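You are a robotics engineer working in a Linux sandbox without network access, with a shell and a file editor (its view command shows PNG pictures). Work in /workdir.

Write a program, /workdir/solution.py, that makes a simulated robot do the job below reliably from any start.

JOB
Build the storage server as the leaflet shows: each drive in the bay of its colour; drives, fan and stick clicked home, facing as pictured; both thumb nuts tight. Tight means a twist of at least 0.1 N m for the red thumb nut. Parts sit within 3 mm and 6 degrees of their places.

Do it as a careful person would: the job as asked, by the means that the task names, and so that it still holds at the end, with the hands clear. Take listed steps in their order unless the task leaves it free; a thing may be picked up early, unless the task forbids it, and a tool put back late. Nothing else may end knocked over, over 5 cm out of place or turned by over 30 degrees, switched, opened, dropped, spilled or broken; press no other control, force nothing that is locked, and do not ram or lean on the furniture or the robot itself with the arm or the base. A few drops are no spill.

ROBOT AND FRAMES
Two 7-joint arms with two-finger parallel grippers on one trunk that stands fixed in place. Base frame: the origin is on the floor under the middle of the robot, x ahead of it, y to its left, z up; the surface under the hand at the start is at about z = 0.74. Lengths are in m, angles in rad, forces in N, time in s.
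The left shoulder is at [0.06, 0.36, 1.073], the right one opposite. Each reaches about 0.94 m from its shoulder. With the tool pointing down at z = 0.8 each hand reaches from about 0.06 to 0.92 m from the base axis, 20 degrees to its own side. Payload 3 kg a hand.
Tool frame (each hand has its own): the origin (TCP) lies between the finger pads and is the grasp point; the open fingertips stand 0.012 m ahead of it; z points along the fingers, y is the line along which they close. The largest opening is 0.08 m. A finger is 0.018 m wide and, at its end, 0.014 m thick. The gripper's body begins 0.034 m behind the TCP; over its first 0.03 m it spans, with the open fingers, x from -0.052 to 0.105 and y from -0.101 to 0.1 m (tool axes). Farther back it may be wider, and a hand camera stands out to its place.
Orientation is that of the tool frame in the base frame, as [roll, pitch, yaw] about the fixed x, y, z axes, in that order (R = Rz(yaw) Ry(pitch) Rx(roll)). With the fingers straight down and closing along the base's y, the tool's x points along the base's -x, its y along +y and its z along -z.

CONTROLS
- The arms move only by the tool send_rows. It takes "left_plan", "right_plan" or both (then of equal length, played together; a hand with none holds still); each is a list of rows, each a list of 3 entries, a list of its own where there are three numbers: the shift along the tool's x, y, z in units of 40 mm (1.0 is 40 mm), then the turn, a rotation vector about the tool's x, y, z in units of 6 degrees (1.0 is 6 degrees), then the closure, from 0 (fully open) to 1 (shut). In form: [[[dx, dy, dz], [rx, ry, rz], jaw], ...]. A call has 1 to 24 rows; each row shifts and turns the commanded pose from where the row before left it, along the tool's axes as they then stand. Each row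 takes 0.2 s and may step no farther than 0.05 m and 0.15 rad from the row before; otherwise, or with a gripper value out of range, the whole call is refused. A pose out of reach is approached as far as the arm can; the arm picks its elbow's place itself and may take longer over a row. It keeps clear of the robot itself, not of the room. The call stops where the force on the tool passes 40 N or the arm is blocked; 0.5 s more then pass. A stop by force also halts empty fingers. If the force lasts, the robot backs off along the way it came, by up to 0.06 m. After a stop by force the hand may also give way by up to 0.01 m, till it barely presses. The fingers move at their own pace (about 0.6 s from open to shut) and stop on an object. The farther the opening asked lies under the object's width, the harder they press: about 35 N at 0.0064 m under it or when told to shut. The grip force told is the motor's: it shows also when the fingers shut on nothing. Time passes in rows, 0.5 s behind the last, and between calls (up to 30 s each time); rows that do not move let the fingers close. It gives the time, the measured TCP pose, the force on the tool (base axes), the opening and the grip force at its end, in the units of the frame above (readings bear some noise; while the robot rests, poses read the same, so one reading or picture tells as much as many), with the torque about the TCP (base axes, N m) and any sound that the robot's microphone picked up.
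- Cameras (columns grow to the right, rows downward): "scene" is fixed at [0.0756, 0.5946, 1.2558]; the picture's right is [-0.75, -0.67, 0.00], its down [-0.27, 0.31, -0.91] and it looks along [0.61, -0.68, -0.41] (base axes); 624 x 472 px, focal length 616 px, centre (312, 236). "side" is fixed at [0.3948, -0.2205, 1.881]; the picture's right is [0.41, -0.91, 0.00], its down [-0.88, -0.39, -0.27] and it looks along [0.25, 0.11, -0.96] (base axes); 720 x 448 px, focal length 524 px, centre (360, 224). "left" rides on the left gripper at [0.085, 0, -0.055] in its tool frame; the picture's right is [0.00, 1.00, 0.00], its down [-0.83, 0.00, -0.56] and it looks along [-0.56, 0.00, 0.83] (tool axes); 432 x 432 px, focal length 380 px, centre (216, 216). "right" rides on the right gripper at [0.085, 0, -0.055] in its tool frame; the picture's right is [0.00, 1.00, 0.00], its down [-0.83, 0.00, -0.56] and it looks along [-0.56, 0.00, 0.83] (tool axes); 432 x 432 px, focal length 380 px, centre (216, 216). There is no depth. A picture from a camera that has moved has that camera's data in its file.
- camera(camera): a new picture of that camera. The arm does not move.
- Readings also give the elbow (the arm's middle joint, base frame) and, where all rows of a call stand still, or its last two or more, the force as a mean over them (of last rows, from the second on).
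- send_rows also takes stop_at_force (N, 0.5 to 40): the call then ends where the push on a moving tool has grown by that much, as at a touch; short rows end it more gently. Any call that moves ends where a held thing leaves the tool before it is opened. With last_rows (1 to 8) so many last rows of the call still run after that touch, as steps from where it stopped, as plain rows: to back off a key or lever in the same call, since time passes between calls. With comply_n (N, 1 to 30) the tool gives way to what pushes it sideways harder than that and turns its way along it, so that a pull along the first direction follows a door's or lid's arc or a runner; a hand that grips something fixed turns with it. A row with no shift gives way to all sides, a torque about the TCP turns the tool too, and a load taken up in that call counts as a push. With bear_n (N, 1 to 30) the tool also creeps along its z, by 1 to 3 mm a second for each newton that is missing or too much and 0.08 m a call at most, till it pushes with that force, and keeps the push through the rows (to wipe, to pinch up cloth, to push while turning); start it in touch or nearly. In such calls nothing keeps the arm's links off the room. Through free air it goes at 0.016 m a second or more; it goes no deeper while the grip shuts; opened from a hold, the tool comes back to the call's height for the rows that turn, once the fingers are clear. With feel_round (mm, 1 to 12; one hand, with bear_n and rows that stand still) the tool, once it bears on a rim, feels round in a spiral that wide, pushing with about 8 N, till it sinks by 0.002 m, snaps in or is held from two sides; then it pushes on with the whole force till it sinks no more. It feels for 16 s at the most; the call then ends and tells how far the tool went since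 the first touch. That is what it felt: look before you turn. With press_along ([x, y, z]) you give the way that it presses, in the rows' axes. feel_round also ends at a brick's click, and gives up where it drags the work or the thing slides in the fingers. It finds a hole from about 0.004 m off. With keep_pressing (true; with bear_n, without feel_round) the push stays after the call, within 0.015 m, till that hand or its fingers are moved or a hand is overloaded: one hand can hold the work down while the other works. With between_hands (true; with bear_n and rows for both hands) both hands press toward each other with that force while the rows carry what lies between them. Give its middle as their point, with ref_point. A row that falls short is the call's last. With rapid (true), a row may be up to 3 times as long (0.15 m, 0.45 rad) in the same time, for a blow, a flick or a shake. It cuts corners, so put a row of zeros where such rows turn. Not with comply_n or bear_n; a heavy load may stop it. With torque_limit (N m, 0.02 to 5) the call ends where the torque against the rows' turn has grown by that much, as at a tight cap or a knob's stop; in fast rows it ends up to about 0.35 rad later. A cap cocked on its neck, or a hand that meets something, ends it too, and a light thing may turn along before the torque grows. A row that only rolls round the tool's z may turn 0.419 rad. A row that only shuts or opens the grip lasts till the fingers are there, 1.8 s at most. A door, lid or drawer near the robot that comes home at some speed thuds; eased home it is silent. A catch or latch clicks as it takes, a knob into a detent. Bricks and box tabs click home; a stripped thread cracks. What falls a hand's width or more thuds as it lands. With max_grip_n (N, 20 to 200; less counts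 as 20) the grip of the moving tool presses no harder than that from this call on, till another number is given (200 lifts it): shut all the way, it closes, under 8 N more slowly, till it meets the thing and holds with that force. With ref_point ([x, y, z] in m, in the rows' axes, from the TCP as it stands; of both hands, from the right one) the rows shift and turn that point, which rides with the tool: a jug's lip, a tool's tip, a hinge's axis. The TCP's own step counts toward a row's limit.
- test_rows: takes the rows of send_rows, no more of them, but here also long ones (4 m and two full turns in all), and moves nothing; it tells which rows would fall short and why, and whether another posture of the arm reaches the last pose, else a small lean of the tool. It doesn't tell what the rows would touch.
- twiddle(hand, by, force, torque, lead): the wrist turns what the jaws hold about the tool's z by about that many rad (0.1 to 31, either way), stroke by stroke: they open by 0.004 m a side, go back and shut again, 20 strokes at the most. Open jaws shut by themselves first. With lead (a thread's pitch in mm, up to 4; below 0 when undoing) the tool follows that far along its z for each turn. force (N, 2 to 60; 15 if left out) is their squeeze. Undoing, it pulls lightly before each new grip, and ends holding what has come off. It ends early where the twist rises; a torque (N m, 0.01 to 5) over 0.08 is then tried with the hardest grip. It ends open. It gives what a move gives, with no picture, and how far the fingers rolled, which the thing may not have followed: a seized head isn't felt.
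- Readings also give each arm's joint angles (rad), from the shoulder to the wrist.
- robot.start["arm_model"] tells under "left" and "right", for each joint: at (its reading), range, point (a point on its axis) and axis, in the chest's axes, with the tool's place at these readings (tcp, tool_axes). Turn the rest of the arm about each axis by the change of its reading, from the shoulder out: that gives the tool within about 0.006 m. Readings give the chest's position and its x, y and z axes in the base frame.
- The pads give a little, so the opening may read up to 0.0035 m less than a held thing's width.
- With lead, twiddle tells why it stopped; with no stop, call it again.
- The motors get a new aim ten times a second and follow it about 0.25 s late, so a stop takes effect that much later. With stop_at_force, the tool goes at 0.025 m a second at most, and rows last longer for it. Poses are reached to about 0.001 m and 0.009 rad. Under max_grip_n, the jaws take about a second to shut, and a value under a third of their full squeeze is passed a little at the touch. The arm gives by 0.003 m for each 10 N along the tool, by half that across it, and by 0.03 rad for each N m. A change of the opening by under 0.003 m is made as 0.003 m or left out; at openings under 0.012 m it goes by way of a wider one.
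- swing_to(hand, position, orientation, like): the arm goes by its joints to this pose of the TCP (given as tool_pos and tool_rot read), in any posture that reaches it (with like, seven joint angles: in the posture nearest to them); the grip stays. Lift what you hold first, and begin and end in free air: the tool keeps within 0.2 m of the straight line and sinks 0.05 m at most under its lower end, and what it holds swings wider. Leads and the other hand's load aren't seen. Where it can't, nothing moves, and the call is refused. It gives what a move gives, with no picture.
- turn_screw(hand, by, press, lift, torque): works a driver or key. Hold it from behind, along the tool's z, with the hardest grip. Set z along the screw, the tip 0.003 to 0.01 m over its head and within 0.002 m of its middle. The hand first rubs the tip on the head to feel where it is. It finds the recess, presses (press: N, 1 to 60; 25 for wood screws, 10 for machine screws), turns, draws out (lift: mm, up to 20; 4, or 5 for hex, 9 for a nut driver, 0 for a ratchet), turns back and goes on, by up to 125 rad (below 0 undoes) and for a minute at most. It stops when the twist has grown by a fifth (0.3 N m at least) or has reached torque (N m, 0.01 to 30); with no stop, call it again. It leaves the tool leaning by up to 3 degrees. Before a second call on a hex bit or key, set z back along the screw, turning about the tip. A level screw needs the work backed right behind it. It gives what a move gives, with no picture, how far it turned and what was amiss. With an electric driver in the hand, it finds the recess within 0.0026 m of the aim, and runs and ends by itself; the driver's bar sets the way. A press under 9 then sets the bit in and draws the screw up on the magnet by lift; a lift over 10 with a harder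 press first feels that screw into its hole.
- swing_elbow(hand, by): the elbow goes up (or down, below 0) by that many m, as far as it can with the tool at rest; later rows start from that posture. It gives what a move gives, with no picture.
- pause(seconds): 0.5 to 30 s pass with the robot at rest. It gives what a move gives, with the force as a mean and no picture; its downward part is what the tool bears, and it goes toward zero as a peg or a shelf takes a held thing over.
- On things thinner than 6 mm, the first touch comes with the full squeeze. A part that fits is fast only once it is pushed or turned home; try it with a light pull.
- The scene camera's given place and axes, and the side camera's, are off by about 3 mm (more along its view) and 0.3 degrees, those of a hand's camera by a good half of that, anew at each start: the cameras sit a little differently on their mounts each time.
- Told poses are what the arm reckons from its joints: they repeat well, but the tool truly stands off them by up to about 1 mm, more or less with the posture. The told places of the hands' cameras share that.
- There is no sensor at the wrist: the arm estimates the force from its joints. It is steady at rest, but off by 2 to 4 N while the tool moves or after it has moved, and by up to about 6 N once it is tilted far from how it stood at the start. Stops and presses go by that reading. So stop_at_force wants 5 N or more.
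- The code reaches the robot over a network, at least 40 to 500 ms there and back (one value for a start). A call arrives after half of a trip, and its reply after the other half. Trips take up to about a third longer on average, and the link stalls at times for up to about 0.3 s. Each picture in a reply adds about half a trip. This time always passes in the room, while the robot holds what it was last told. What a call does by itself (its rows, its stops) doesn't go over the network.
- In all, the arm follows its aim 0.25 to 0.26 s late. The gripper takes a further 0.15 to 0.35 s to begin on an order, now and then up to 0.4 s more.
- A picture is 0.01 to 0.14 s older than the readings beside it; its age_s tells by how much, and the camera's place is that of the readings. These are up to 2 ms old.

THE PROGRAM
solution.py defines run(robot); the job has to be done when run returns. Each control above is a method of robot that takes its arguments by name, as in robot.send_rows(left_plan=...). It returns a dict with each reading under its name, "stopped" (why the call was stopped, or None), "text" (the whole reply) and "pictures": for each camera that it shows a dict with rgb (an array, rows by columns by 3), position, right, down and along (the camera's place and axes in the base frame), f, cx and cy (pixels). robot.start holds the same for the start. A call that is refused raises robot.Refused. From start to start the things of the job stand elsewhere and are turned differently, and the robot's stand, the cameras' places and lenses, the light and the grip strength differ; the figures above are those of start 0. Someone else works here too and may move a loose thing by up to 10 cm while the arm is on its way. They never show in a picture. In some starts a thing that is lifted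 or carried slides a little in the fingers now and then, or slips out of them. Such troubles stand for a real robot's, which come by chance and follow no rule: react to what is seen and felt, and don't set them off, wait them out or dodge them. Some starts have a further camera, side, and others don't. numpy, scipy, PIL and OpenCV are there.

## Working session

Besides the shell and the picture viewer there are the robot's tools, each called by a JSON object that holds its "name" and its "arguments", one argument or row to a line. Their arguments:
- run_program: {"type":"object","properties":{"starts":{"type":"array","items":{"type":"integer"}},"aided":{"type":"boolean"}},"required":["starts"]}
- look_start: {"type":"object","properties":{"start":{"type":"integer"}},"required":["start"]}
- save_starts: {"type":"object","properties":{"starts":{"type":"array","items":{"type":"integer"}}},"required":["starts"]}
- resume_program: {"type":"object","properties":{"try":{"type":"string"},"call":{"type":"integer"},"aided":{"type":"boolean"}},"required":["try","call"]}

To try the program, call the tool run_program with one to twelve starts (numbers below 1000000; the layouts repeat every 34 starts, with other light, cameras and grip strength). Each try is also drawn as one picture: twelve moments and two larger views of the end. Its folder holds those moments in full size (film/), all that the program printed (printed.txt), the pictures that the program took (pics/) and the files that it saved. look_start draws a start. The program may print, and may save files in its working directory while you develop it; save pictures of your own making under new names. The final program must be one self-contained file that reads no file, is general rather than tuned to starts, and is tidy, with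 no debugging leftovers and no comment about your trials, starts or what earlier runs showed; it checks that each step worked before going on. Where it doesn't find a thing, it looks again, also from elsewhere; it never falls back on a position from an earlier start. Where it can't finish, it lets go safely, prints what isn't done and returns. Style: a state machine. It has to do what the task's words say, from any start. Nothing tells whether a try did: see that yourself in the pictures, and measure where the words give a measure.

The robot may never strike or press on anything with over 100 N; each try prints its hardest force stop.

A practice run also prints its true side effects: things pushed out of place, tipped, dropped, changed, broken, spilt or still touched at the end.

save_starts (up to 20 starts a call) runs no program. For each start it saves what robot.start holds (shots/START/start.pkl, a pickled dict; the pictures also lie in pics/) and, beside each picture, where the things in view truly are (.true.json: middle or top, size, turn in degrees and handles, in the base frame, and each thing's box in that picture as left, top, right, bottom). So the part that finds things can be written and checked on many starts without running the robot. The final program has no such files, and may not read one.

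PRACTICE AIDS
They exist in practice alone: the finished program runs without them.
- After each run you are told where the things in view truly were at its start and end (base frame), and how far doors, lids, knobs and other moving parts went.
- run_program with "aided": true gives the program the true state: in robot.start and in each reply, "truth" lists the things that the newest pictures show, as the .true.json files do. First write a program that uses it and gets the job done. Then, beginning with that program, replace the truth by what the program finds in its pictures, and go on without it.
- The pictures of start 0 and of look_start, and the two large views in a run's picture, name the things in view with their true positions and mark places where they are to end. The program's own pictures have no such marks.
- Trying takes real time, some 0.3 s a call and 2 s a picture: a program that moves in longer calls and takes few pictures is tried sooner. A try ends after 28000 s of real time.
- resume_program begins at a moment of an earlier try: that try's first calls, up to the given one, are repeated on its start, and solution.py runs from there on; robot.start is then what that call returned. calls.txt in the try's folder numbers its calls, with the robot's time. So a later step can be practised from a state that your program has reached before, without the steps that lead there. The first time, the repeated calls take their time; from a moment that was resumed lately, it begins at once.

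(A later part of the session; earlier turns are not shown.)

```bash
cd /workdir && cat src/f_plan.py
```

```text
# ---------------------------------------------------------------- planning

SAFE_Z = BENCH_Z + 0.175
LIFT = 12 * MM
Hold = namedtuple("Hold", "cost arm grip")
Route = namedtuple("Route", "cost poses")
Carry = namedtuple("Carry", "cost first second meeting goal final", defaults=[False])


def above(pose, boxes, height=SAFE_Z):
    """The pose, lifted until the boxes that ride with it are above this height."""
    return raised(pose, max(height - lowest(boxes.at(pose)), 0))


def joining(arm, corners):
    """Poses that lead the arm from corner to corner."""
    return [pose for a, b in zip(corners, corners[1:]) if max(apart(a, b)) > 1e-4 for pose in arm.chain.between(a, b, 0.03)]


def held(thing):
    """The hold that a hand has on the thing."""
    return Hold(0.0, thing.carrier, Grip(inverse(thing.local), thing.carrier.width))


def cheapest(choices):
    return sorted(choices, key=lambda choice: choice.cost)


def grid(xs, ys):
    return np.stack([*np.meshgrid(xs, ys, indexing="ij"), np.zeros((len(xs), len(ys)))], -1)


def relief(boxes, points, side):
    """The heights of the boxes' tops (side 1) or undersides (side -1) over a grid on the floor."""
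    eye = points.mean((0, 1)) + 200 * side * UP
    return eye[2] * (1 - boxes.hit(eye, points.reshape(-1, 3) - eye)).reshape(points.shape[:2])


def cheapest_walk(points, tolls, first, last):
    """The cheapest walk from cell to cell through a stack of grids, as its cost and the points on it."""
    steps = np.array([step for step in itertools.product((0, 1), (-1, 0, 1), (-1, 0, 1)) if any(step)])
    shape, points, tolls = tolls.shape, points.reshape(tolls.size, -1), tolls.ravel()
    neighbours = np.argwhere(np.ones(shape))[:, None] + steps
    inside = ((neighbours >= 0) & (neighbours < shape)).all(2)
    i, j = np.nonzero(inside)[0], np.ravel_multi_index(neighbours[inside].T, shape)
    lengths = np.linalg.norm(points[i] - points[j], axis=1) + 0.1 * MM
    first, last = (np.ravel_multi_index(cell, shape) for cell in (first, last))
    costs, before = dijkstra(csr_matrix((lengths * (tolls[i] + tolls[j]), (i, j))), indices=first, return_predecessors=True)
    walk = [last]
    while walk[-1] != first:
        walk.append(before[walk[-1]])
    return costs[last], points[walk[::-1]]


class Planner:
    """Chooses hands, grips, places and paths that are in reach and touch nothing."""

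    def __init__(self, world):
        self.world = world
        self.meetings = {}

    def riding(self, arm):
        """Boxes round the hand and its load, in the tool frame."""
        load = self.world.load(arm)
        return Boxes.joined([arm.hand(), *([load.shape.solid.at(load.local)] if load else [])])

    def room(self, arm, poses):
        """The least gap that the arm leaves on its way through these poses; below 0 if it can't go there."""
        joints, strain = arm.chain.solve(poses)
        if not np.isfinite(strain).all():
            return -1.0
        world, riding = self.world, self.riding(arm)
        obstacles = Boxes.joined([world.solids(world.load(arm)), world.other(arm).body()])
        return min(Boxes.joined([riding.at(pose), links]).gap(obstacles) for pose, links in zip(poses, arm.chain.links(joints)))

    def route(self, arm, goal):
        """Poses that lead to the goal over the tops of the things, if there is a way."""
        riding, routes = self.riding(arm), []
        for height, pull in ((0, 0), (0.04, 0), (0.04, 0.08), (0.12, 0.08), (0.12, 0.2)):
            ends = [above(end, riding, SAFE_Z + height) for end in (arm.pose, goal)]
            ends = [shift(*pull * unit((arm.chain.points[0] - end[:3, 3]) * [1, 1, 0])) @ end for end in ends]
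            poses = joining(arm, [arm.pose, *ends, goal]) or [goal]
            routes.append((self.room(arm, poses), poses))
            if routes[-1][0] > 15 * MM:
                break
        gap, poses = max(routes, key=lambda route: route[0])
        return poses if gap > 3 * MM else None

    def clearances(self, thing, hold, xs, ys, turns):
        """For each way that the tool is turned, the heights over a grid at which the hand and the thing, even if it slid, clear all else."""
        offsets, load = np.arange(-50, 51) * 5 * MM, thing.shape.solid.at(inverse(hold.grip.pose))
        load = load.grown(0.06 * np.linalg.norm(load.corners(), axis=2).max() - 2 * MM)
        wide = grid(*(np.arange(axis[0] + offsets[0], axis[-1] + offsets[-1] + MM, 5 * MM) for axis in (xs, ys)))
        tops = np.maximum(relief(self.world.solids(thing).grown(4 * MM), wide, 1), BENCH_Z)
        windows = np.lib.stride_tricks.sliding_window_view(tops, (len(offsets),) * 2)[::2, ::2]
        for pose in turns:
            sunk = load.at(raised(pose, -0.15 * np.ptp(load.at(pose).corners()[..., 2])))
            wrist = Boxes(place(pose, WRIST), np.eye(3), [0.11, 0.11, 0.05])
            riding = Boxes.joined([hold.arm.hand(hold.grip.width).at(pose), wrist, load.at(pose), sunk])
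            undersides = relief(riding.grown(7 * MM), grid(offsets, offsets), -1)
            yield (windows[..., undersides < 0.2] - undersides[undersides < 0.2]).max(2)

    def low_route(self, thing, hold, start, goal):
        """The way from over the start to over the goal on which a fall would do the least harm: low, in reach and far from the bench's edge."""
        chain, scale = hold.arm.chain, np.repeat([1, 0.12], 3)
        a, b = chain.split(start), chain.split(goal)
        turns = np.linspace(a, b, int(chain.turning(start, goal) / 0.3) + 2) * (scale < 1)
        away = np.rint((a - b)[:2] / 0.01).astype(int)
        corner = np.minimum(away, 0) - 15
        xs, ys = (b[k] + 0.01 * (corner[k] + np.arange(abs(away[k]) + 31)) for k in (0, 1))
        cells = grid(xs, ys)
        points = np.concatenate([cells, 0 * cells], 2) + turns[:, None, None]
        heights = np.array(list(self.clearances(thing, hold, xs, ys, map(chain.merge, np.linspace(turns[0], turns[-1], 2 * len(turns) - 1)))))
        points[..., 2] = maximum_filter1d(heights, 3, axis=0)[::2]
        ends = (0, *away - corner), (len(turns) - 1, *-corner)
        for layer, i, j in ends:
            points[layer, i, j, 2] = points[layer, i - 1:i + 2, j - 1:j + 2, 2].min()
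        falls = points[..., 2] - points[..., 2].min() + 0.02
        scatter = 0.01 + 0.3 * thing.shape.solid.half.max() + 0.25 * falls
        to_edge = place(inverse(self.world.bench.pose), cells)[..., 1]
        to_limit = 0.84 - np.linalg.norm((cells - chain.points[0])[..., :2], axis=2)
        tolls = 1.5 * falls + np.exp(-np.maximum(to_edge, 0) / scatter) + np.exp(-to_limit / 0.03)
        cost, walk = cheapest_walk(points * scale, tolls, *ends)
        walk[0, :2], walk[-1, 2] = a[:2], max(walk[-1, 2], b[2])
        walk = np.r_[walk, walk[-1:]]
        heights = np.minimum(np.maximum.accumulate(np.r_[a[2], walk[:, 2]])[1:], np.maximum.accumulate(np.r_[b[2], walk[::-1, 2]])[:0:-1])
        walk = np.repeat(walk, 2, axis=0)[1:-1]
        walk[:, 2] = np.repeat(np.maximum(heights[1:], heights[:-1]), 2)
        lengths = np.r_[0, np.cumsum(np.linalg.norm(np.diff(walk, axis=0), axis=1))]
        marks = np.linspace(0, lengths[-1], int(lengths[-1] / 0.012) + 2)
        rows = np.transpose([np.interp(marks, lengths, column) for column in walk.T]) / scale
        return Route(cost, [chain.merge(row) for row in rows])

    def holds(self, thing, pose, holds, keep_out=Boxes(), gone=()):
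        """Those holds that work on the thing at this pose, coming from above, with their costs added."""
        obstacles, usable = Boxes.joined([self.world.solids(thing, *gone), keep_out]), []
        for arm in self.world.arms:
            own = [hold for hold in holds if hold.arm is arm and (pose @ hold.grip.approach)[2, 2] < -0.6]
            if not own:
                continue
            tools, ups = [pose @ hold.grip.approach for hold in own], [hold.grip.way_out(pose) for hold in own]
            over = SAFE_Z - lowest(thing.shape.solid.at(pose))
            joints, strains = arm.chain.solve(tools + [raised(tool, over, up) for tool, up in zip(tools, ups)])
            wrists = arm.chain.wrist_gaps(joints[:len(own)], obstacles)
            for hold, tool, up, wrist, strain in zip(own, tools, ups, wrists, strains.reshape(2, -1).max(0) + 4 * np.exp(-wrists / 0.012)):
                if np.isfinite(strain) and wrist > 0:
                    hand = arm.hand(hold.grip.release).at(tool)
                    gap = Boxes.joined(hand.at(shift(*out * up)) for out in (0, 0.02, 0.045, 0.07, 0.1, 0.13)).gap(obstacles)
                    if gap > (-1.5 if thing.fallen else 0.5) * MM:
                        usable.append(hold._replace(cost=hold.cost + strain + np.exp(-gap / (4 * MM)) + 3 * max(-tool[2, 0], 0)))
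        return cheapest(usable)

    def every_hold(self, grips):
        return [Hold(grip.cost, arm, grip) for arm in self.world.arms for grip in grips]

    def grasps(self, thing, pose=None, keep_out=Boxes()):
        """The holds by which the thing can be taken where it is, or at this pose."""
        return self.holds(thing, thing.pose if pose is None else pose, self.every_hold(thing.grips + thing.rescues * thing.fallen), keep_out)

    def meeting(self, thing, giver, taker):
        """A pose of the thing in the air at which one hand can take it from the other, if there is one."""
        a, b = giver.grip.pose, taker.grip.pose
        if a[:3, 2] @ b[:3, 2] > 0.7:
            return None
        taking = Boxes.joined(taker.arm.hand(taker.grip.width + 12 * MM).at(b @ shift(z=-back)) for back in (0, 0.03, 0.06))
        if taking.gap(giver.arm.hand(giver.grip.release).at(a)) < 4 * MM:
            return None
        down, across = unit(a[:3, 2] + b[:3, 2]), unit(a[:3, 2] - b[:3, 2]) * giver.arm.chain.sign
        level = frame(rotation=[np.cross(down, across), across, -down]) @ shift(*-(a[:3, 3] + b[:3, 3]) / 2)
        poses = [shift(x, 0, SAFE_Z + 0.13) @ turn(z=yaw * DEG) @ turn(y=pitch * DEG) @ level
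                 for x in (0.5, 0.59, 0.68) for yaw in (0, 25, -25) for pitch in (0, -20, 20)]
        (joints_a, strain_a), (joints_b, strain_b) = (hold.arm.chain.solve([pose @ hold.grip.pose for pose in poses]) for hold in (giver, taker))
        strain = strain_a + strain_b + 4 * np.maximum(0.6 - np.minimum(joints_a, joints_b)[:, 5], 0)
        best = np.argmin(strain + 10 * (strain > 1.5) - 3 * np.array(poses)[:, 0, 3])
        if strain[best] < 1.5:
            if giver.arm.chain.links(joints_a[[best]])[0].gap(taker.arm.chain.links(joints_b[[best]])[0]) > 0.03:
                return poses[best]
        return None

    def ends(self, thing, goals, holds, fits=None):
        """Those holds that work at one of the goals, each with its goal."""
        holds = [hold for hold in holds if not hold.grip.snug and not hold.grip.roll and (fits is None or fits(hold.grip))]
        return [(hold, goal) for goal in goals for hold in self.holds(thing, goal, holds)]

    def handover(self, thing, givers, ends):
        """The cheapest carry from one of the givers to one of the ends by way of the other hand."""
        pairs = [Carry(giver.cost + taker.cost + 1, giver, taker, None, goal)
                 for giver in givers for taker, goal in ends if giver.arm is not taker.arm]
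        for carry in cheapest(pairs):
            key = carry.first.arm, carry.first.grip, carry.second.grip
            if key not in self.meetings:
                self.meetings[key] = self.meeting(thing, carry.first, carry.second)
            if self.meetings[key] is not None:
                return carry._replace(meeting=self.meetings[key])
        return None

    def direct(self, thing, starts, goals, fits=None):
        """The cheapest carry from one of these holds to one of the goals in the same grip."""
        aligned = {Grip(start.grip.pose, start.grip.width): start for start in starts}
        ends = self.ends(thing, goals, [start._replace(grip=grip) for grip, start in aligned.items()], fits)
        carries = [Carry(hold.cost + 0.3 * hold.arm.chain.turning(thing.pose @ hold.grip.pose, goal @ hold.grip.pose),
                         aligned[hold.grip], None, None, goal) for hold, goal in ends]
        return next(iter(cheapest(carries)), None)

    def carry(self, thing, starts, goals, fits, keep_out):
        """The best way to a goal, or else to a free place on the bench from which the thing can go on. None if there is none."""
        every = self.every_hold(thing.grips)
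        if all(start.grip.snug for start in starts):
            return self.unwedging(thing, starts, every)
        starts = [start for start in starts if not start.grip.snug]
        ends = self.ends(thing, goals, every, fits)

        def finish(holds):
            return self.direct(thing, holds, goals, fits) or self.handover(thing, holds, ends)

        carry = goals and finish(starts)
        if carry:
            return carry._replace(final=True)
        if thing in self.world.nuts:
            upright = any(start.grip.pose[2, 2] < -0.75 for start in starts) or thing.pose[2, 2] > 0.9
            return (self.parking if upright else self.righting)(thing, starts, keep_out)
        stances = [[thing.upright], [thing.upright @ spin for spin in thing.alike if spin[2, 2] < 0.5]] if thing.stands else []
        if thing.fallen:
            stances.append([rest @ spin for rest in thing.rests if rest[2, 2] < 0.5 for spin in thing.alike[:2]])
        for rests, passed in itertools.product(stances, (False, True)):
            carries = []
            for spot in itertools.islice(self.free_spots(thing, keep_out), 24):
                for yaw, rest in itertools.product(FACING + np.arange(4) * np.pi / 2, rests):
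                    pose = shift(*spot[:2]) @ turn(z=yaw) @ rest
                    there = self.handover(thing, starts, self.ends(thing, [pose], every)) if passed else self.direct(thing, starts, [pose])
                    onward = there and self.grasps(thing, pose, keep_out.grown(0.02))
                    onward = onward and (finish(onward) if goals else onward[0])
                    if onward:
                        carries.append(there._replace(cost=there.cost + onward.cost))
                if len(carries) > 5:
                    break
            if carries:
                return cheapest(carries)[0]
        return self.righting(thing, starts, keep_out) if thing.poise and thing.fallen else None

    def parking(self, nut, starts, keep_out):
        """Carries a nut, low if it can, to a place from which it can be taken straight up when its turn comes."""
        starts = [start for start in starts if start.grip.pose[2, 2] < -0.6][:6]
        straight, carries = [hold for hold in self.every_hold(nut.grips) if hold.grip.straight], []
        for spot in itertools.islice(self.free_spots(nut, keep_out), 30):
            pose = shift(*spot[:2]) @ nut.upright
            onward = self.holds(nut, pose, straight, keep_out.grown(0.02), self.world.before_nuts)
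            carry = onward and self.direct(nut, starts, [pose @ spin for spin in ANY_TURN[::2]])
            if carry:
                route = self.low_route(nut, carry.first, *(raised(end @ carry.first.grip.pose, LIFT) for end in (nut.pose, carry.goal)))
                unreachable = not np.isfinite(carry.first.arm.chain.solve(route.poses)[1]).all()
                carries.append(carry._replace(cost=carry.cost + onward[0].cost + 25 * route.cost + 20 * unreachable))
            if len(carries) > 5:
                break
        return next(iter(cheapest(carries)), None)

    def righting(self, thing, starts, keep_out):
        """Sets a small fallen thing down in a free place, with the hand leaning so that it tips the best way."""
        trials = [(start, turn(y=tilt * DEG) @ DOWN @ inverse(start.grip.pose)) for start in starts for tilt in (-27, -15, 0, 27, 45, 51)]
        trials = [(start, pose) for start, pose in trials if thing.poise(pose) is not None]
        spots = list(itertools.islice(self.free_spots(thing, keep_out), 5))
        for start, pose in sorted(trials, key=lambda trial: 0.01 * trial[0].cost - thing.poise(trial[1])):
            hand = start.arm.hand(start.grip.release).at(pose @ start.grip.pose)
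            pose = shift(*-thing.shape.middle(pose)[:2, 3], BENCH_Z - min(lowest(thing.shape.solid.at(pose)), lowest(hand) - MM)) @ pose
            for spot in spots:
                carry = self.direct(thing, [start], [shift(*spot[:2]) @ turn(z=yaw * DEG) @ pose for yaw in range(0, 360, 30)])
                if carry:
                    return carry
        return None

    def unwedging(self, thing, starts, holds):
        """A snug grip can't let go by itself: the other hand takes the thing out of it with a deep grip, best from its top."""
        deep = [hold._replace(cost=hold.cost + hold.grip.pose[2, 2]) for hold in holds
                if not hold.grip.snug and thing.shape.solid.distance([hold.grip.pose[:3, 3]])[0] == 0]
        return self.handover(thing, starts, [(hold, None) for hold in deep])

    def haul(self, thing, workable):
        """A hold with the shut fingertips on the thing's top, and a free shift: the shortest to where it can be taken, else the most promising."""
        world, solid = self.world, thing.solid
        x, y = thing.shape.middle(thing.pose)[:2, 3]
        top = inverse(thing.pose) @ shift(x, y, relief(solid, grid([x], [y]), 1).item())
        tips = [Grip(top @ turn(z=yaw * DEG) @ turn(y=tilt * DEG) @ shift(-9 * MM * np.sign(tilt), 0, FINGERTIP) @ DOWN, 0, abs(tilt) / 40,
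                     along_fingers=True)
                for yaw in range(0, 360, 20) for tilt in (-24, -12, 0, 12, 22, 32, 42, 50)]
        tips = self.holds(thing, thing.pose, self.every_hold(tips))
        obstacles, solid = world.solids(thing, world.bench), solid.at(shift(z=0 if square(thing.pose) else 0.012))
        taller, options = solid.at(shift(z=0.01)), []
        for distance, angle in itertools.product(np.arange(0.04, 0.25, 0.04), np.arange(0, 360, 30) * DEG) if tips else ():
            way = distance * np.array([np.cos(angle), np.sin(angle), 0])
            goal = shift(*way) @ thing.pose
            swept = Boxes.joined(solid.at(shift(*way * part)) for part in np.linspace(0.2, 1, 9))
            edge = place(inverse(world.bench.pose), solid.at(shift(*way)).corners())
            on_bench = edge[..., 1].min() > 0 and np.abs(edge[..., 0]).max() < BENCH_HALF_WIDTH * MM
            if on_bench and swept.gap(obstacles) > min(solid.gap(obstacles) - 2 * MM, 8 * MM):
                holds = self.holds(thing, goal, self.holds(thing, shift(*way / 2) @ thing.pose, tips))
                if holds and workable(self.grasps(thing, goal)):
                    return holds[0], way
                room = min(taller.at(shift(*way)).gap(obstacles), 0.05) - max(goal[0, 3] - 0.72, 0)
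                options += [(room - 0.05 * distance, hold, way) for hold in holds[:1]]
        if not options or not thing.fallen:
            raise Trouble(f"no way to take the {thing.name}")
        return max(options, key=lambda option: option[0])[1:]

    def stranded(self, server):
        """The loose nuts that no hand could well reach past the finished server."""
        return [nut for nut in self.world.nuts if nut.carrier is None
                and not self.holds(nut, nut.pose, self.every_hold(nut.grips), server.grown(0.02), self.world.before_nuts)]

    def free_spots(self, thing, keep_out):
        """Places on the bench with room round them, the near and roomy ones first."""
        world = self.world
        rests = thing.rests if thing.fallen else [thing.upright]
        radius = max(np.linalg.norm(thing.shape.solid.at(rest).corners()[..., :2], axis=2).max() for rest in rests)
        margin = min(radius, 0.03)
        width = BENCH_HALF_WIDTH * MM - radius - 0.03
        grid = itertools.product(np.arange(-width, width, 0.02), np.arange(radius + margin, 0.36, 0.02), [2 * MM])
        spots = place(world.bench.pose, list(grid))
        room = Boxes.joined([world.solids(thing, world.bench), keep_out.grown(0.02)]).distance(spots) - radius
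        spots, room = spots[room > margin / 2], room[room > margin / 2]
        way = np.linalg.norm(spots - thing.pose[:3, 3], axis=1)
        brink = thing.fallen * np.maximum(0.1 - place(inverse(world.bench.pose), spots)[:, 1], 0)
        spots = spots[np.argsort(way - 4 * np.minimum(room, 2 * margin) + 2 * np.maximum(spots[:, 0] - 0.72, 0) + 8 * brink)]
        while len(spots):
            yield spots[0]
            spots = spots[np.linalg.norm(spots - spots[0], axis=1) > 0.06]

    def stand(self):
        """Where the chassis is worked on: facing the robot, at the bench's near edge, midway between the racks."""
        world = self.world
        ends = np.sort([[pick(place(inverse(world.bench.pose), rack.solid.corners())[..., 0]) for pick in (np.min, np.max)]
                        for rack in (world.rack, world.panel_rack)], axis=None)
        return world.bench.pose @ shift(ends[1:3].mean(), 0.105)

    def slide_paths(self):
        """Ways to slide the chassis to its stand, as poses."""
        start, stand = self.world.chassis.pose, self.stand()
        a, b = np.r_[start[:2, 3], heading(start)], np.r_[stand[:2, 3], 0]
        short = wrapped(heading(stand) - a[2])
        for angle in [short] + [short - np.sign(short) * 2 * np.pi] * int(abs(short) > 2.5):
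            b[2] = a[2] + angle
            spots = [a[:2]] + [b[:2] + (x, y) for x in (0, 0.03, 0.06, 0.09) for y in (0, -0.015, 0.015)]
            for corners in [[a, b]] + [[a, np.r_[spot, a[2]], np.r_[spot, b[2]], b] for spot in spots]:
                steps = [step for p, q in zip(corners, corners[1:])
                         for step in np.linspace(p, q, int(np.linalg.norm((q - p) * [1, 1, 0.15]) / 0.008) + 2)[1:]]
                yield [start] + [shift(x, y, start[2, 3]) @ turn(z=yaw) for x, y, yaw in steps]

    def slide_path(self):
        """The way with the least in it: its poses, the loose things to move aside, and the room it sweeps."""
        world, ways = self.world, []
        for poses in self.slide_paths():
            swept = Boxes.joined(CHASSIS_BASE.at(pose) for pose in poses)
            blockers, cost = [], 0.002 * len(poses)
            for thing in world.known([world.bench, world.chassis]):
                gap = swept.gap(thing.solid)
                crowded = thing in (world.fan, *world.nuts) and CHASSIS_BASE.at(poses[-1]).gap(thing.solid) < 0.025
                if thing.carrier is None and (crowded or gap < min(8 * MM, CHASSIS_BASE.at(poses[0]).gap(thing.solid) - 2 * MM)):
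                    blockers.append(thing)
                    cost += 1 if thing in world.nuts else 3 if thing in (world.fan, world.lid) else 100
                cost += 0.2 * np.exp(-max(gap, 0) / 0.01)
            ways.append((cost, poses, blockers, swept))
        cost, *way = min(ways, key=lambda way: way[0])
        if cost > 100:
            raise Trouble("the chassis has no free way to its stand")
        return way

    def slide_hold(self, poses):
        """The hold that takes the chassis farthest along its way, and the poses that far."""
        chassis, tries = self.world.chassis, []
        obstacles = self.world.solids(chassis)
        for hold in self.holds(chassis, poses[0], self.every_hold(chassis.grips)):
            chain, hand = hold.arm.chain, hold.arm.hand(FULL_OPENING)
            tools = [pose @ hold.grip.pose for pose in poses]
            strain = chain.solve(tools)[1]
            strain[1:][np.abs(np.diff([chain.split(tool)[5] for tool in tools])) > 1] = np.inf
            count = len(list(itertools.takewhile(lambda k: strain[k] < 1.6 and hand.at(tools[k]).gap(obstacles) > 4 * MM, range(len(tools)))))
            if count > 1:
                tries.append((-min(count, 8) if hold.grip.width < 0.01 else -count, hold.cost + strain[:count].max(), hold))
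        if not tries:
            raise Trouble("the chassis is out of reach")
        count, _, hold = min(tries, key=lambda entry: (entry[2].grip.width < 0.01, *entry[:2]))
        return hold, poses[:-count]

    def entry(self, thing, goal):
        """How far over the goal the thing is still clear of everything."""
        obstacles = self.world.solids(thing)
        lifts = np.arange(0, 0.18, 2 * MM)
        return next((lift for lift in lifts if thing.shape.solid.at(raised(goal, lift)).gap(obstacles) > 4 * MM), lifts[-1])
```

```bash
cd /workdir && cat src/e_world.py
```

```text
# ---------------------------------------------------------------- how the things lie and are held

def loose(width):
    """The least opening that frees a thing of this width."""
    return min(max(width + 4 * MM, 13 * MM), FULL_OPENING)


class Grip:
    """The tool's pose in a thing's frame, with the width between the jaws.

    To reach farther the hand may come rolled; the thing then swings into line as it is lifted.
    To get into a corner it may come and go along its fingers."""

    def __init__(self, pose, width, cost=0.0, roll=0.0, along_fingers=False):
        self.pose, self.width, self.cost, self.roll, self.along_fingers = pose, width, cost, roll, along_fingers
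        self.approach = pose @ turn(x=roll)
        self.snug = width > FULL_OPENING - MM
        self.straight = pose[2, 2] < -np.cos(4 * DEG)
        self.release = loose(width + 0.03 * abs(roll)) if width else 0.0

    def way_out(self, pose):
        """The way up from a thing in this pose: along the fingers, or the steepest one along the gripped faces."""
        _, closing, fingers = (pose @ self.pose)[:3, :3].T
        return -fingers if self.along_fingers else unit(UP - closing[2] * closing)


def pinches(points, closing, approach, width, tilts, cost=0.0, rolls=(0,)):
    """Grips at points in mm. They close along one direction and come along another, tilted about the first."""
    grips = []
    for point, tilt, roll, sign in itertools.product(points, tilts, rolls, (1, -1)):
        y = sign * np.array(closing, float)
        z = place(turn(*np.multiply(closing, tilt * DEG)), approach)
        grips.append(Grip(frame(np.multiply(point, MM), np.transpose([np.cross(y, z), y, z])), width * MM, cost + abs(tilt) / 40, roll * DEG))
    return grips


def rim_pinches(closing, half, heights, inset, width):
    """Grips on the faces of an upright plate, all round its rim."""
    along, (low, high) = np.cross(UP, closing), heights
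    sides = [(side * along, [side * (half - inset) * along + z * UP for z in np.linspace(low + 10, high - 10, 4)]) for side in (1, -1)]
    ends = [(way, [side * (half - 10) * along + z * UP for side in (-1, 0, 1)]) for way, z in ((UP, high - inset), (-UP, low + inset))]
    return [grip for outward, points in sides + ends for grip in pinches(points, closing, -outward, width, TILTS, 1)]


def flat_pinches(width, thickness, heights, tilts=(0, 15, -15, 30, -30)):
    """Grips across a plate that lies on either face, with the fingertips just over what it lies on."""
    return [grip for side, z, tilt in itertools.product((1, -1), heights, tilts)
            for grip in pinches([(side * (0.9 - thickness / 2 + 12 * np.cos(tilt * DEG) + 9.3 * abs(np.sin(tilt * DEG))), 0, z)], Y, -side * X, width, [tilt])]


def lying(shape, up):
    """The pose at the base's axis in which the thing rests on the bench with this direction of its own upward."""
    side = np.cross(up, UP)
    tipped = turn(*(side * np.pi / 2 if side.any() else [np.pi * (up[2] < 0), 0, 0]))
    corners = shape.solid.at(tipped).corners().reshape(-1, 3)
    middle = (corners.min(0) + corners.max(0)) / 2
    return shift(-middle[0], -middle[1], BENCH_Z - corners[:, 2].min()) @ tipped


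PLATE = 4 * MM
FACING = -90 * DEG
HALF_TURN = [np.eye(4), turn(z=np.pi)]
ANY_TURN = [turn(z=k * 15 * DEG) for k in range(24)]
FAN_TURNS = [shift(z=0.04) @ turn(x=k * np.pi / 2) @ shift(z=-0.04) for k in range(4)]
NUT_FLIP = shift(z=0.015) @ turn(x=np.pi)
TILTS = (0, 15, -15, 30, -30, 45, -45)


class Thing:
    """A thing on the bench. Its pose is kept relative to its carrier: a hand, the chassis or nothing.

    Its rescues are further grips, for when it has fallen. A small thing has a poise, which tells how it tips when let go."""

    def __init__(self, name, shape, rests=(), yaws=(), alike=(np.eye(4),), grips=(), rescues=(), turns=(np.eye(4),), presses=(),
                 sure=0.6, stands=True, poise=None):
        self.name, self.shape, self.yaws, self.alike = name, shape, yaws, alike
        self.presses, self.sure, self.stands, self.poise = presses, sure, stands, poise
        self.rests = [lying(shape, up) for up in rests]
        self.upright = lying(shape, UP)
        self.grips, self.rescues = ([Grip(spin @ grip.pose, grip.width, grip.cost, grip.roll) for grip in group if self.takes(grip) for spin in turns]
                                    for group in (grips, rescues))
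        if poise:
            self.rescues = [Grip(grip.pose, grip.width, grip.cost + 0.5, along_fingers=True) for grip in self.grips + self.rescues]
        self.carrier, self.local, self.play = None, turn(z=FACING), np.zeros(3)
        self.origin = self.seat = None
        self.lost, self.fallen = True, False

    def takes(self, grip):
        """Whether the hand is clear of the thing itself in this grip."""
        solid = self.shape.solid.at(inverse(grip.approach))
        return PALM.gap(solid) > 3 * MM and finger_boxes(max(grip.release, grip.width + 4 * MM)).gap(solid) > MM

    @property
    def pose(self):
        return self.local if self.carrier is None else self.carrier.pose @ self.local

    @property
    def solid(self):
        return self.shape.solid.at(self.pose)

    def put(self, pose, carrier=None):
        self.carrier, self.lost = carrier, False
        self.local = pose if carrier is None else inverse(carrier.pose) @ pose


def make_fixtures():
    quarters = FACING + np.arange(4) * np.pi / 2
    return [Thing("bench", bench_shape(), yaws=FACING + np.arange(-6, 6.1, 0.5) * DEG),
            Thing("leaflet", leaflet_shape(), yaws=FACING + np.arange(-25, 26) * DEG, sure=0.4),
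            Thing("rack", rack_shape(), yaws=quarters, sure=0.55),
            Thing("panel rack", panel_rack_shape(), yaws=quarters[:2], alike=HALF_TURN)]


def make_chassis():
    bays = [grip for x in BAYS.values() for z, tilts in ((58, [0]), (60, TILTS[1:3]), (61, TILTS[3:5]))
            for grip in pinches([(x, 0, z)], Y, -UP, 77.2, tilts, abs(x) / 60)]
    chassis = Thing("chassis", chassis_shape(), [UP], grips=bays, sure=0.55)
    chassis.grips += pinches([(FAN_X + 14.4, y, 45) for y in (-28, 28)], X, -UP, 3, TILTS[1:5])
    return chassis


def make_drive(colour):
    across = flat_pinches(70, 15, (22, 40, 62, 86), TILTS) + pinches([(0, 0, 22)], Y, UP, 70, TILTS, 1)
    return Thing(f"{colour} drive", drive_shape(colour), [UP, X, -X, Y, -Y], sure=0.52,
                 grips=pinches([(0, 0, 86)], Y, -UP, 70, TILTS), rescues=across + rim_pinches(X, 35, (10, 100), 8, 15),
                 presses=pinches([(0, 0, 112)], Y, -UP, 0, TILTS[:5]))


def make_fan():
    edges = [grip for side in (1, -1) for x, tilts in ((10.5, [0]), (12, TILTS[1:3]), (14, TILTS[3:5]))
             for z in (40, 31, 49)[:3 if any(tilts) else 1] for grip in pinches([(side * x, 0, z)], Y, -side * X, 80, tilts, abs(z - 40) / 20)]
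    deep = pinches([(0, 0, 68)], X, -UP, 25, TILTS[:3]) + pinches([(0, 0, 74)], X, -UP, 25, [0], 0.5)
    shallow = [grip for y in (26, -26) for z, tilts in ((84, [0]), (86, TILTS[1:3])) for grip in pinches([(0, y, z)], X, -UP, 25, tilts, 0.3)]
    return Thing("fan", fan_shape(), [X, UP, -X], alike=FAN_TURNS, sure=0.65,
                 grips=edges + deep + shallow, turns=FAN_TURNS,
                 presses=pinches([(0, 0, 92)], Y, -UP, 0, [0]) + pinches([(0, 0, 95)], X, -UP, 0, TILTS[1:5]))


def make_filter():
    return Thing("dust filter", filter_shape(), [UP, X], alike=HALF_TURN, sure=0.45, stands=False,
                 grips=pinches([(0, 24, 90), (0, -24, 90)], X, -UP, 6, TILTS),
                 rescues=flat_pinches(80, 6, (20, 40)) + rim_pinches(X, 40, (0, 96), 3, 6),
                 presses=pinches([(0, 0, 108)], X, -UP, 0, [0]) + pinches([(0, 0, 108)], Y, -UP, 0, [0]))


def make_panel():
    return Thing("side panel", panel_shape(), [Y], alike=HALF_TURN, sure=0.3, stands=False,
                 grips=pinches([(72, 0, 96), (-72, 0, 96)], Y, -UP, 3, TILTS[:5]),
                 presses=pinches([(0, 0, 114)], Y, -UP, 0, [0]))


def make_lid():
    tilts = (*TILTS[:5], 38, -38)
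    return Thing("lid", lid_shape(Shape("grey")), [UP], yaws=np.arange(0, 180, 3) * DEG, alike=HALF_TURN, sure=0.55,
                 grips=pinches([(0, 0, 22)], Y, -UP, 16, tilts) + pinches([(22, 0, 22), (-22, 0, 22)], Y, -UP, 16, tilts, 1)
                 + pinches([(x, 0, 26) for x in (-22, 0, 22)], Y, -UP, 16, tilts, 3, rolls=(14, -14)))


def make_nut():
    upright = [grip for z, tilt in ((13.5, 0), (15.7, 15), (16.2, 23), (16.7, 30), (16.7, 36))
               for grip in pinches([(0, 0, z)], Y, -UP, 17.6, {tilt, -tilt})]
    slanted = [grip for side in (1, -1) for z, tilts in ((15.7, (45, 63)), (7.5, [90]), (-0.7, (135, 153)))
               for grip in pinches([(side * 7.6, 0, z)], Y, -UP, 17.6, np.multiply(side, tilts), 1.5)]
    by_its_ends = [grip for side in (1, -1) for grip in pinches([(side * 7.5, 0, 7.5)], UP, -side * X, 15, [0], 3)]
    return Thing("thumb nut", nut_shape(), [UP, X, -UP], alike=ANY_TURN, sure=0.65, poise=nut_poise,
                 grips=upright + slanted, rescues=by_its_ends + pinches([(0, 0, -0.7)], Y, UP, 17.6, TILTS[:3], 5), turns=ANY_TURN[:12])


def nut_poise(pose):
    """Let go in this pose, a nut tips upright (1), onto its side (0) or onto its cap (-1), if that can be told."""
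    up = pose[2, 2]
    return up if up > 0.85 or abs(up) < 0.4 or up < -0.95 else None


def make_stick():
    flat = [grip for side in (1, -1) for grip in pinches([(0, side * 11.6, 35)], X, -UP, 18, (-side * 45, -side * 50), 1)]
    quarter, endwise = turn(z=np.pi / 2), shift(z=0.021) @ turn(x=np.pi / 2)
    lying_grips = [(quarter, 18, 9, 27), (np.eye(4), 9, 18, 27), (quarter @ endwise, 42, 9, 0), (endwise, 42, 18, 0)]
    return Thing("boot stick", stick_shape(), [UP, Y, X], alike=HALF_TURN, sure=0.25, stands=False, poise=stick_poise,
                 grips=pinches([(0, 0, 35)], X, -UP, 18, (0, 15, -15, 33, -33, 45, -45)) + flat,
                 rescues=[Grip(way @ grip.pose, grip.width, grip.cost) for way, width, thickness, z in lying_grips
                          for grip in flat_pinches(width, thickness, [z], (0, 15, -15, 25, -25, 45, -45))],
                 presses=pinches([(0, 1, 57)], X, -UP, 0, [33]) + pinches([(0, -1, 57)], X, -UP, 0, [-33]))


def stick_poise(pose):
    """Let go in this pose, the stick tips flat (1) or stays on its edge (0), if that can be told."""
    flat = abs(pose[2, 1])
    return flat if abs(pose[2, 2]) < 0.2 and not 0.2 < flat < 0.7 else None


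# ---------------------------------------------------------------- what is known of the bench

FAIR_SHARE = 0.2


class World:
    """Both arms and all things, kept up to date from the hands' cameras."""

    def __init__(self, link):
        self.link = link
        self.arms = [Arm(link, side) for side in SIDES]
        self.bench, self.leaflet, self.rack, self.panel_rack = self.fixtures = make_fixtures()
        self.chassis, self.fan, self.filter, self.lid, self.stick = make_chassis(), make_fan(), make_filter(), make_lid(), make_stick()
        self.drives = [make_drive(colour) for colour in BAYS]
        self.panels, self.nuts = [make_panel(), make_panel()], [make_nut(), make_nut()]
        self.things = [self.bench, self.leaflet, self.chassis, self.lid, self.panel_rack, *self.drives, self.filter, self.stick,
                       self.rack, *self.panels, self.fan, *self.nuts]
        self.before_nuts = [*self.drives, self.fan, self.filter, *self.panels, self.lid]
        self.parts = [*self.before_nuts, *self.nuts, self.stick]

    def other(self, arm):
        return self.arms[arm is self.arms[0]]

    def load(self, arm):
        return next((thing for thing in self.things if thing.carrier is arm), None)

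    def known(self, without):
        return [thing for thing in self.things if not thing.lost and thing not in without]

    def solids(self, *without):
        return Boxes.joined(thing.solid for thing in self.known(without))

    def opaques(self, *without):
        beyond = [] if self.bench.lost or self.bench in without else [BEYOND_BENCH.at(self.bench.pose)]
        return Boxes.joined(beyond + [thing.shape.opaque.at(thing.pose) for thing in self.known(without)])

    def merge_lid(self):
        """From now on the lid, which hides most of the chassis, is seen as a part of it."""
        self.chassis.shape, self.lid.shape.opaque = server_shape(), Boxes()

    def picture(self, arm):
        picture = self.link.call("camera", camera=arm.side)["pictures"][arm.side]
        arm.exact = camera_pose(picture) @ inverse(CAMERA)
        if arm.camera_offset is None:
            fingers = View(picture, CAMERA, Boxes())
            found, _ = fit(finger_shape(arm.gap), np.eye(4), [fingers], Boxes(), CAMERA, [1.5 * MM, 1.5 * MM, 3 * MM] + [0.01 * DEG] * 3)
            arm.camera_offset = shift(*-found[:3, 3])
        blockers = Boxes.joined([finger_boxes(arm.gap).grown(MM).at(arm.pose), self.other(arm).body()])
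        return View(picture, arm.pose @ arm.camera_offset @ CAMERA, blockers)

    def guesses(self, thing, views, depths):
        """Groups of poses at which to look for the thing. The first is where it is expected; one that slipped may be back or home."""
        expected = thing.origin if thing.lost else thing.pose
        home = [self.chassis.pose @ thing.seat] if thing.lost and thing.seat is not None else []
        yield [] if expected is None else [self.supported(thing, expected), *home]
        taken = Boxes.joined(rival.solid for rival in self.known([thing, *self.fixtures])).grown(4 * MM)

        def vacant(poses):
            return [pose for pose in poses if taken.distance([thing.shape.middle(pose)[:3, 3]])[0] > 0]

        if thing in self.panels and not self.panel_rack.lost:
            yield vacant(self.panel_slots())
        levels = [0] + [top - BENCH_Z for _, top in self.plates(thing) if thing.fallen and top > BENCH_Z + 0.01]
        for level, rest in itertools.product(levels, thing.rests if thing.shape.colour != "any" else ()):
            poses = colour_guesses(thing.shape, raised(rest, level), views, taken, depths)
            poses = vacant(self.supported(thing, pose) for pose in poses if abs(self.footing(thing, pose)) < 7 * MM)
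            for spin in ANY_TURN[::2] if thing in self.nuts and abs(rest[2, 2]) < 0.5 else ANY_TURN[:1]:
                yield [thing.shape.middle(pose) @ spin @ inverse(thing.shape.middle(pose)) @ pose for pose in poses]
        if len(thing.yaws):
            yield vacant(outline_guesses(thing.shape, thing.yaws, views, depths))

    def panel_slots(self):
        return [self.panel_rack.pose @ shift(0, y * MM, PLATE) for y in PANEL_SLOTS]

    def plates(self, thing):
        """The flat parts on which this thing could lie, each with the height of its top."""
        bases = [base for base in self.known([thing]) if base in (self.rack, self.panel_rack, self.chassis, self.lid)]
        plates = [base.solid.part(0) for base in bases if thing not in (*self.fixtures, self.chassis)]
        return [(plate, plate.centre[0, 2] + plate.half[0, 2]) for plate in plates]

    def footing(self, thing, pose):
        """How far the thing has to rise to rest on the bench or on the plates under it."""
        corners = thing.shape.solid.at(pose).corners().reshape(-1, 3)
        feet = corners + (corners.mean(0) - corners) * [0.3, 0.3, 0]
        floor = np.full(len(feet), BENCH_Z + PLATE * (self.rack.lost and thing in (*self.drives, self.filter, self.stick)))
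        for plate, top in self.plates(thing):
            over = (plate.distance(feet * [1, 1, 0] + plate.centre * UP) == 0) & (feet[:, 2] > top - 7 * MM)
            floor = np.maximum(floor, top * over)
        return (floor - feet[:, 2]).max()

    def supported(self, thing, pose, views=()):
        """The pose, set on what is under it if it is nearly there: along the line of sight, or else upright."""
        if thing is self.bench:
            return raised(pose, BENCH_Z - pose[2, 3])
        rise = self.footing(thing, pose)
        way = unit(views[0].eye - thing.shape.middle(pose)[:3, 3]) if len(views) == 1 else UP
        return shift(*rise * way / max(way[2], 0.5)) @ pose if abs(rise) < 7 * MM and (square(pose) or not thing.fallen or thing in self.nuts) else pose

    def locate(self, thing, views):
        """Finds the thing in the pictures, where it was or anywhere else. Returns whether it did.

        The first good match counts, or the best of all for a nut or a thing that has fallen."""
        if thing in self.panels and not thing.lost and self.chassis.solid.gap(thing.solid) < 0:
            return True
        others = self.opaques(thing)
        depths = [view.open_depth(others) for view in views]
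        pose, mark = None, thing.sure
        for rank, guesses in enumerate(self.guesses(thing, views, depths)):
            match = best_fit(thing.shape, guesses, views, others, depths, rank == 0, thing.fallen)
            if match[1] > mark and (pose is None or thing.fallen or apart(match[0], pose)[0] < 0.025):
                pose, mark = match[0], match[1] + 0.03 * (rank == 0)
            if pose is not None and not thing.fallen and thing not in self.nuts:
                break
        if thing in self.parts and len(views) > (1 if thing.fallen else 4) and (pose is None or thing.fallen and not thing.poise):
            guesses = tumbled_guesses(thing.shape, views, depths, [(other.shape, other.pose) for other in self.known([thing])], others)
            match = best_fit(thing.shape, guesses, views, others, depths, False, True)
            if match[1] > mark + 0.02:
                pose, thing.fallen = match[0], True
        if pose is None:
            thing.lost = True
            return False
        if thing is not self.chassis:
            pose = self.supported(thing, pose, views)
        if thing in self.panels and not self.panel_rack.lost:
            self.refine(self.panel_rack, views)
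            pose = next((slot for slot in self.panel_slots() if apart(slot, pose)[0] < 0.025), pose)
        if thing in self.nuts:
            ends = sorted((pose, pose @ NUT_FLIP), key=lambda end: end[:3, 2] @ thing.pose[:3, 2] < -0.5)
            pose = max(ends, key=lambda end: hole_match(end, views, others))
            pose = pose @ turn(z=heading(inverse(pose) @ thing.pose))
        likes = sorted((pose @ spin for spin in thing.alike), key=lambda like: apart(like, thing.pose)[1])
        thing.put(max(likes, key=lambda like: blade_match(like, views, others)) if thing is self.fan else likes[0])
        return True

    def refine(self, thing, views, distance=1.5 * MM):
        """Corrects a resting thing's pose by a little. Returns the share of its edges that were found."""
        shape = thing.shape
        pose, share = fit(shape, self.supported(thing, thing.pose), views, self.opaques(thing), shape.middle(thing.pose), shape.doubt(distance))
        if share > FAIR_SHARE:
            thing.put(pose if thing is self.chassis else self.supported(thing, pose, views))
        return share

    def gauge(self, thing, views):
        """Measures how a thing sits in the hand, as it was gripped or slid. Returns the share of its edges that were found."""
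        arm, others = thing.carrier, self.opaques(thing)
        if thing in self.panels or all(others.hit(view.eye, thing.pose[None, :3, 3] - view.eye)[0] < 1 for view in views):
            return 0.0
        plays = [thing.play, (6 * MM, 6 * MM, 8 * DEG)]
        firm, slid = (fit(thing.shape, thing.pose, views, others, arm.pose, [x, 0.3 * MM, z, 0.3 * DEG, swivel, 0.4 * DEG]) for x, z, swivel in plays)
        pose, share = slid if slid[1] > max(firm[1] + 0.1, thing.sure) else firm
        thing.put(pose, arm)
        thing.play = np.minimum(thing.play, [0.3 * MM, 0.1 * MM, 0.3 * DEG])
        return share
```

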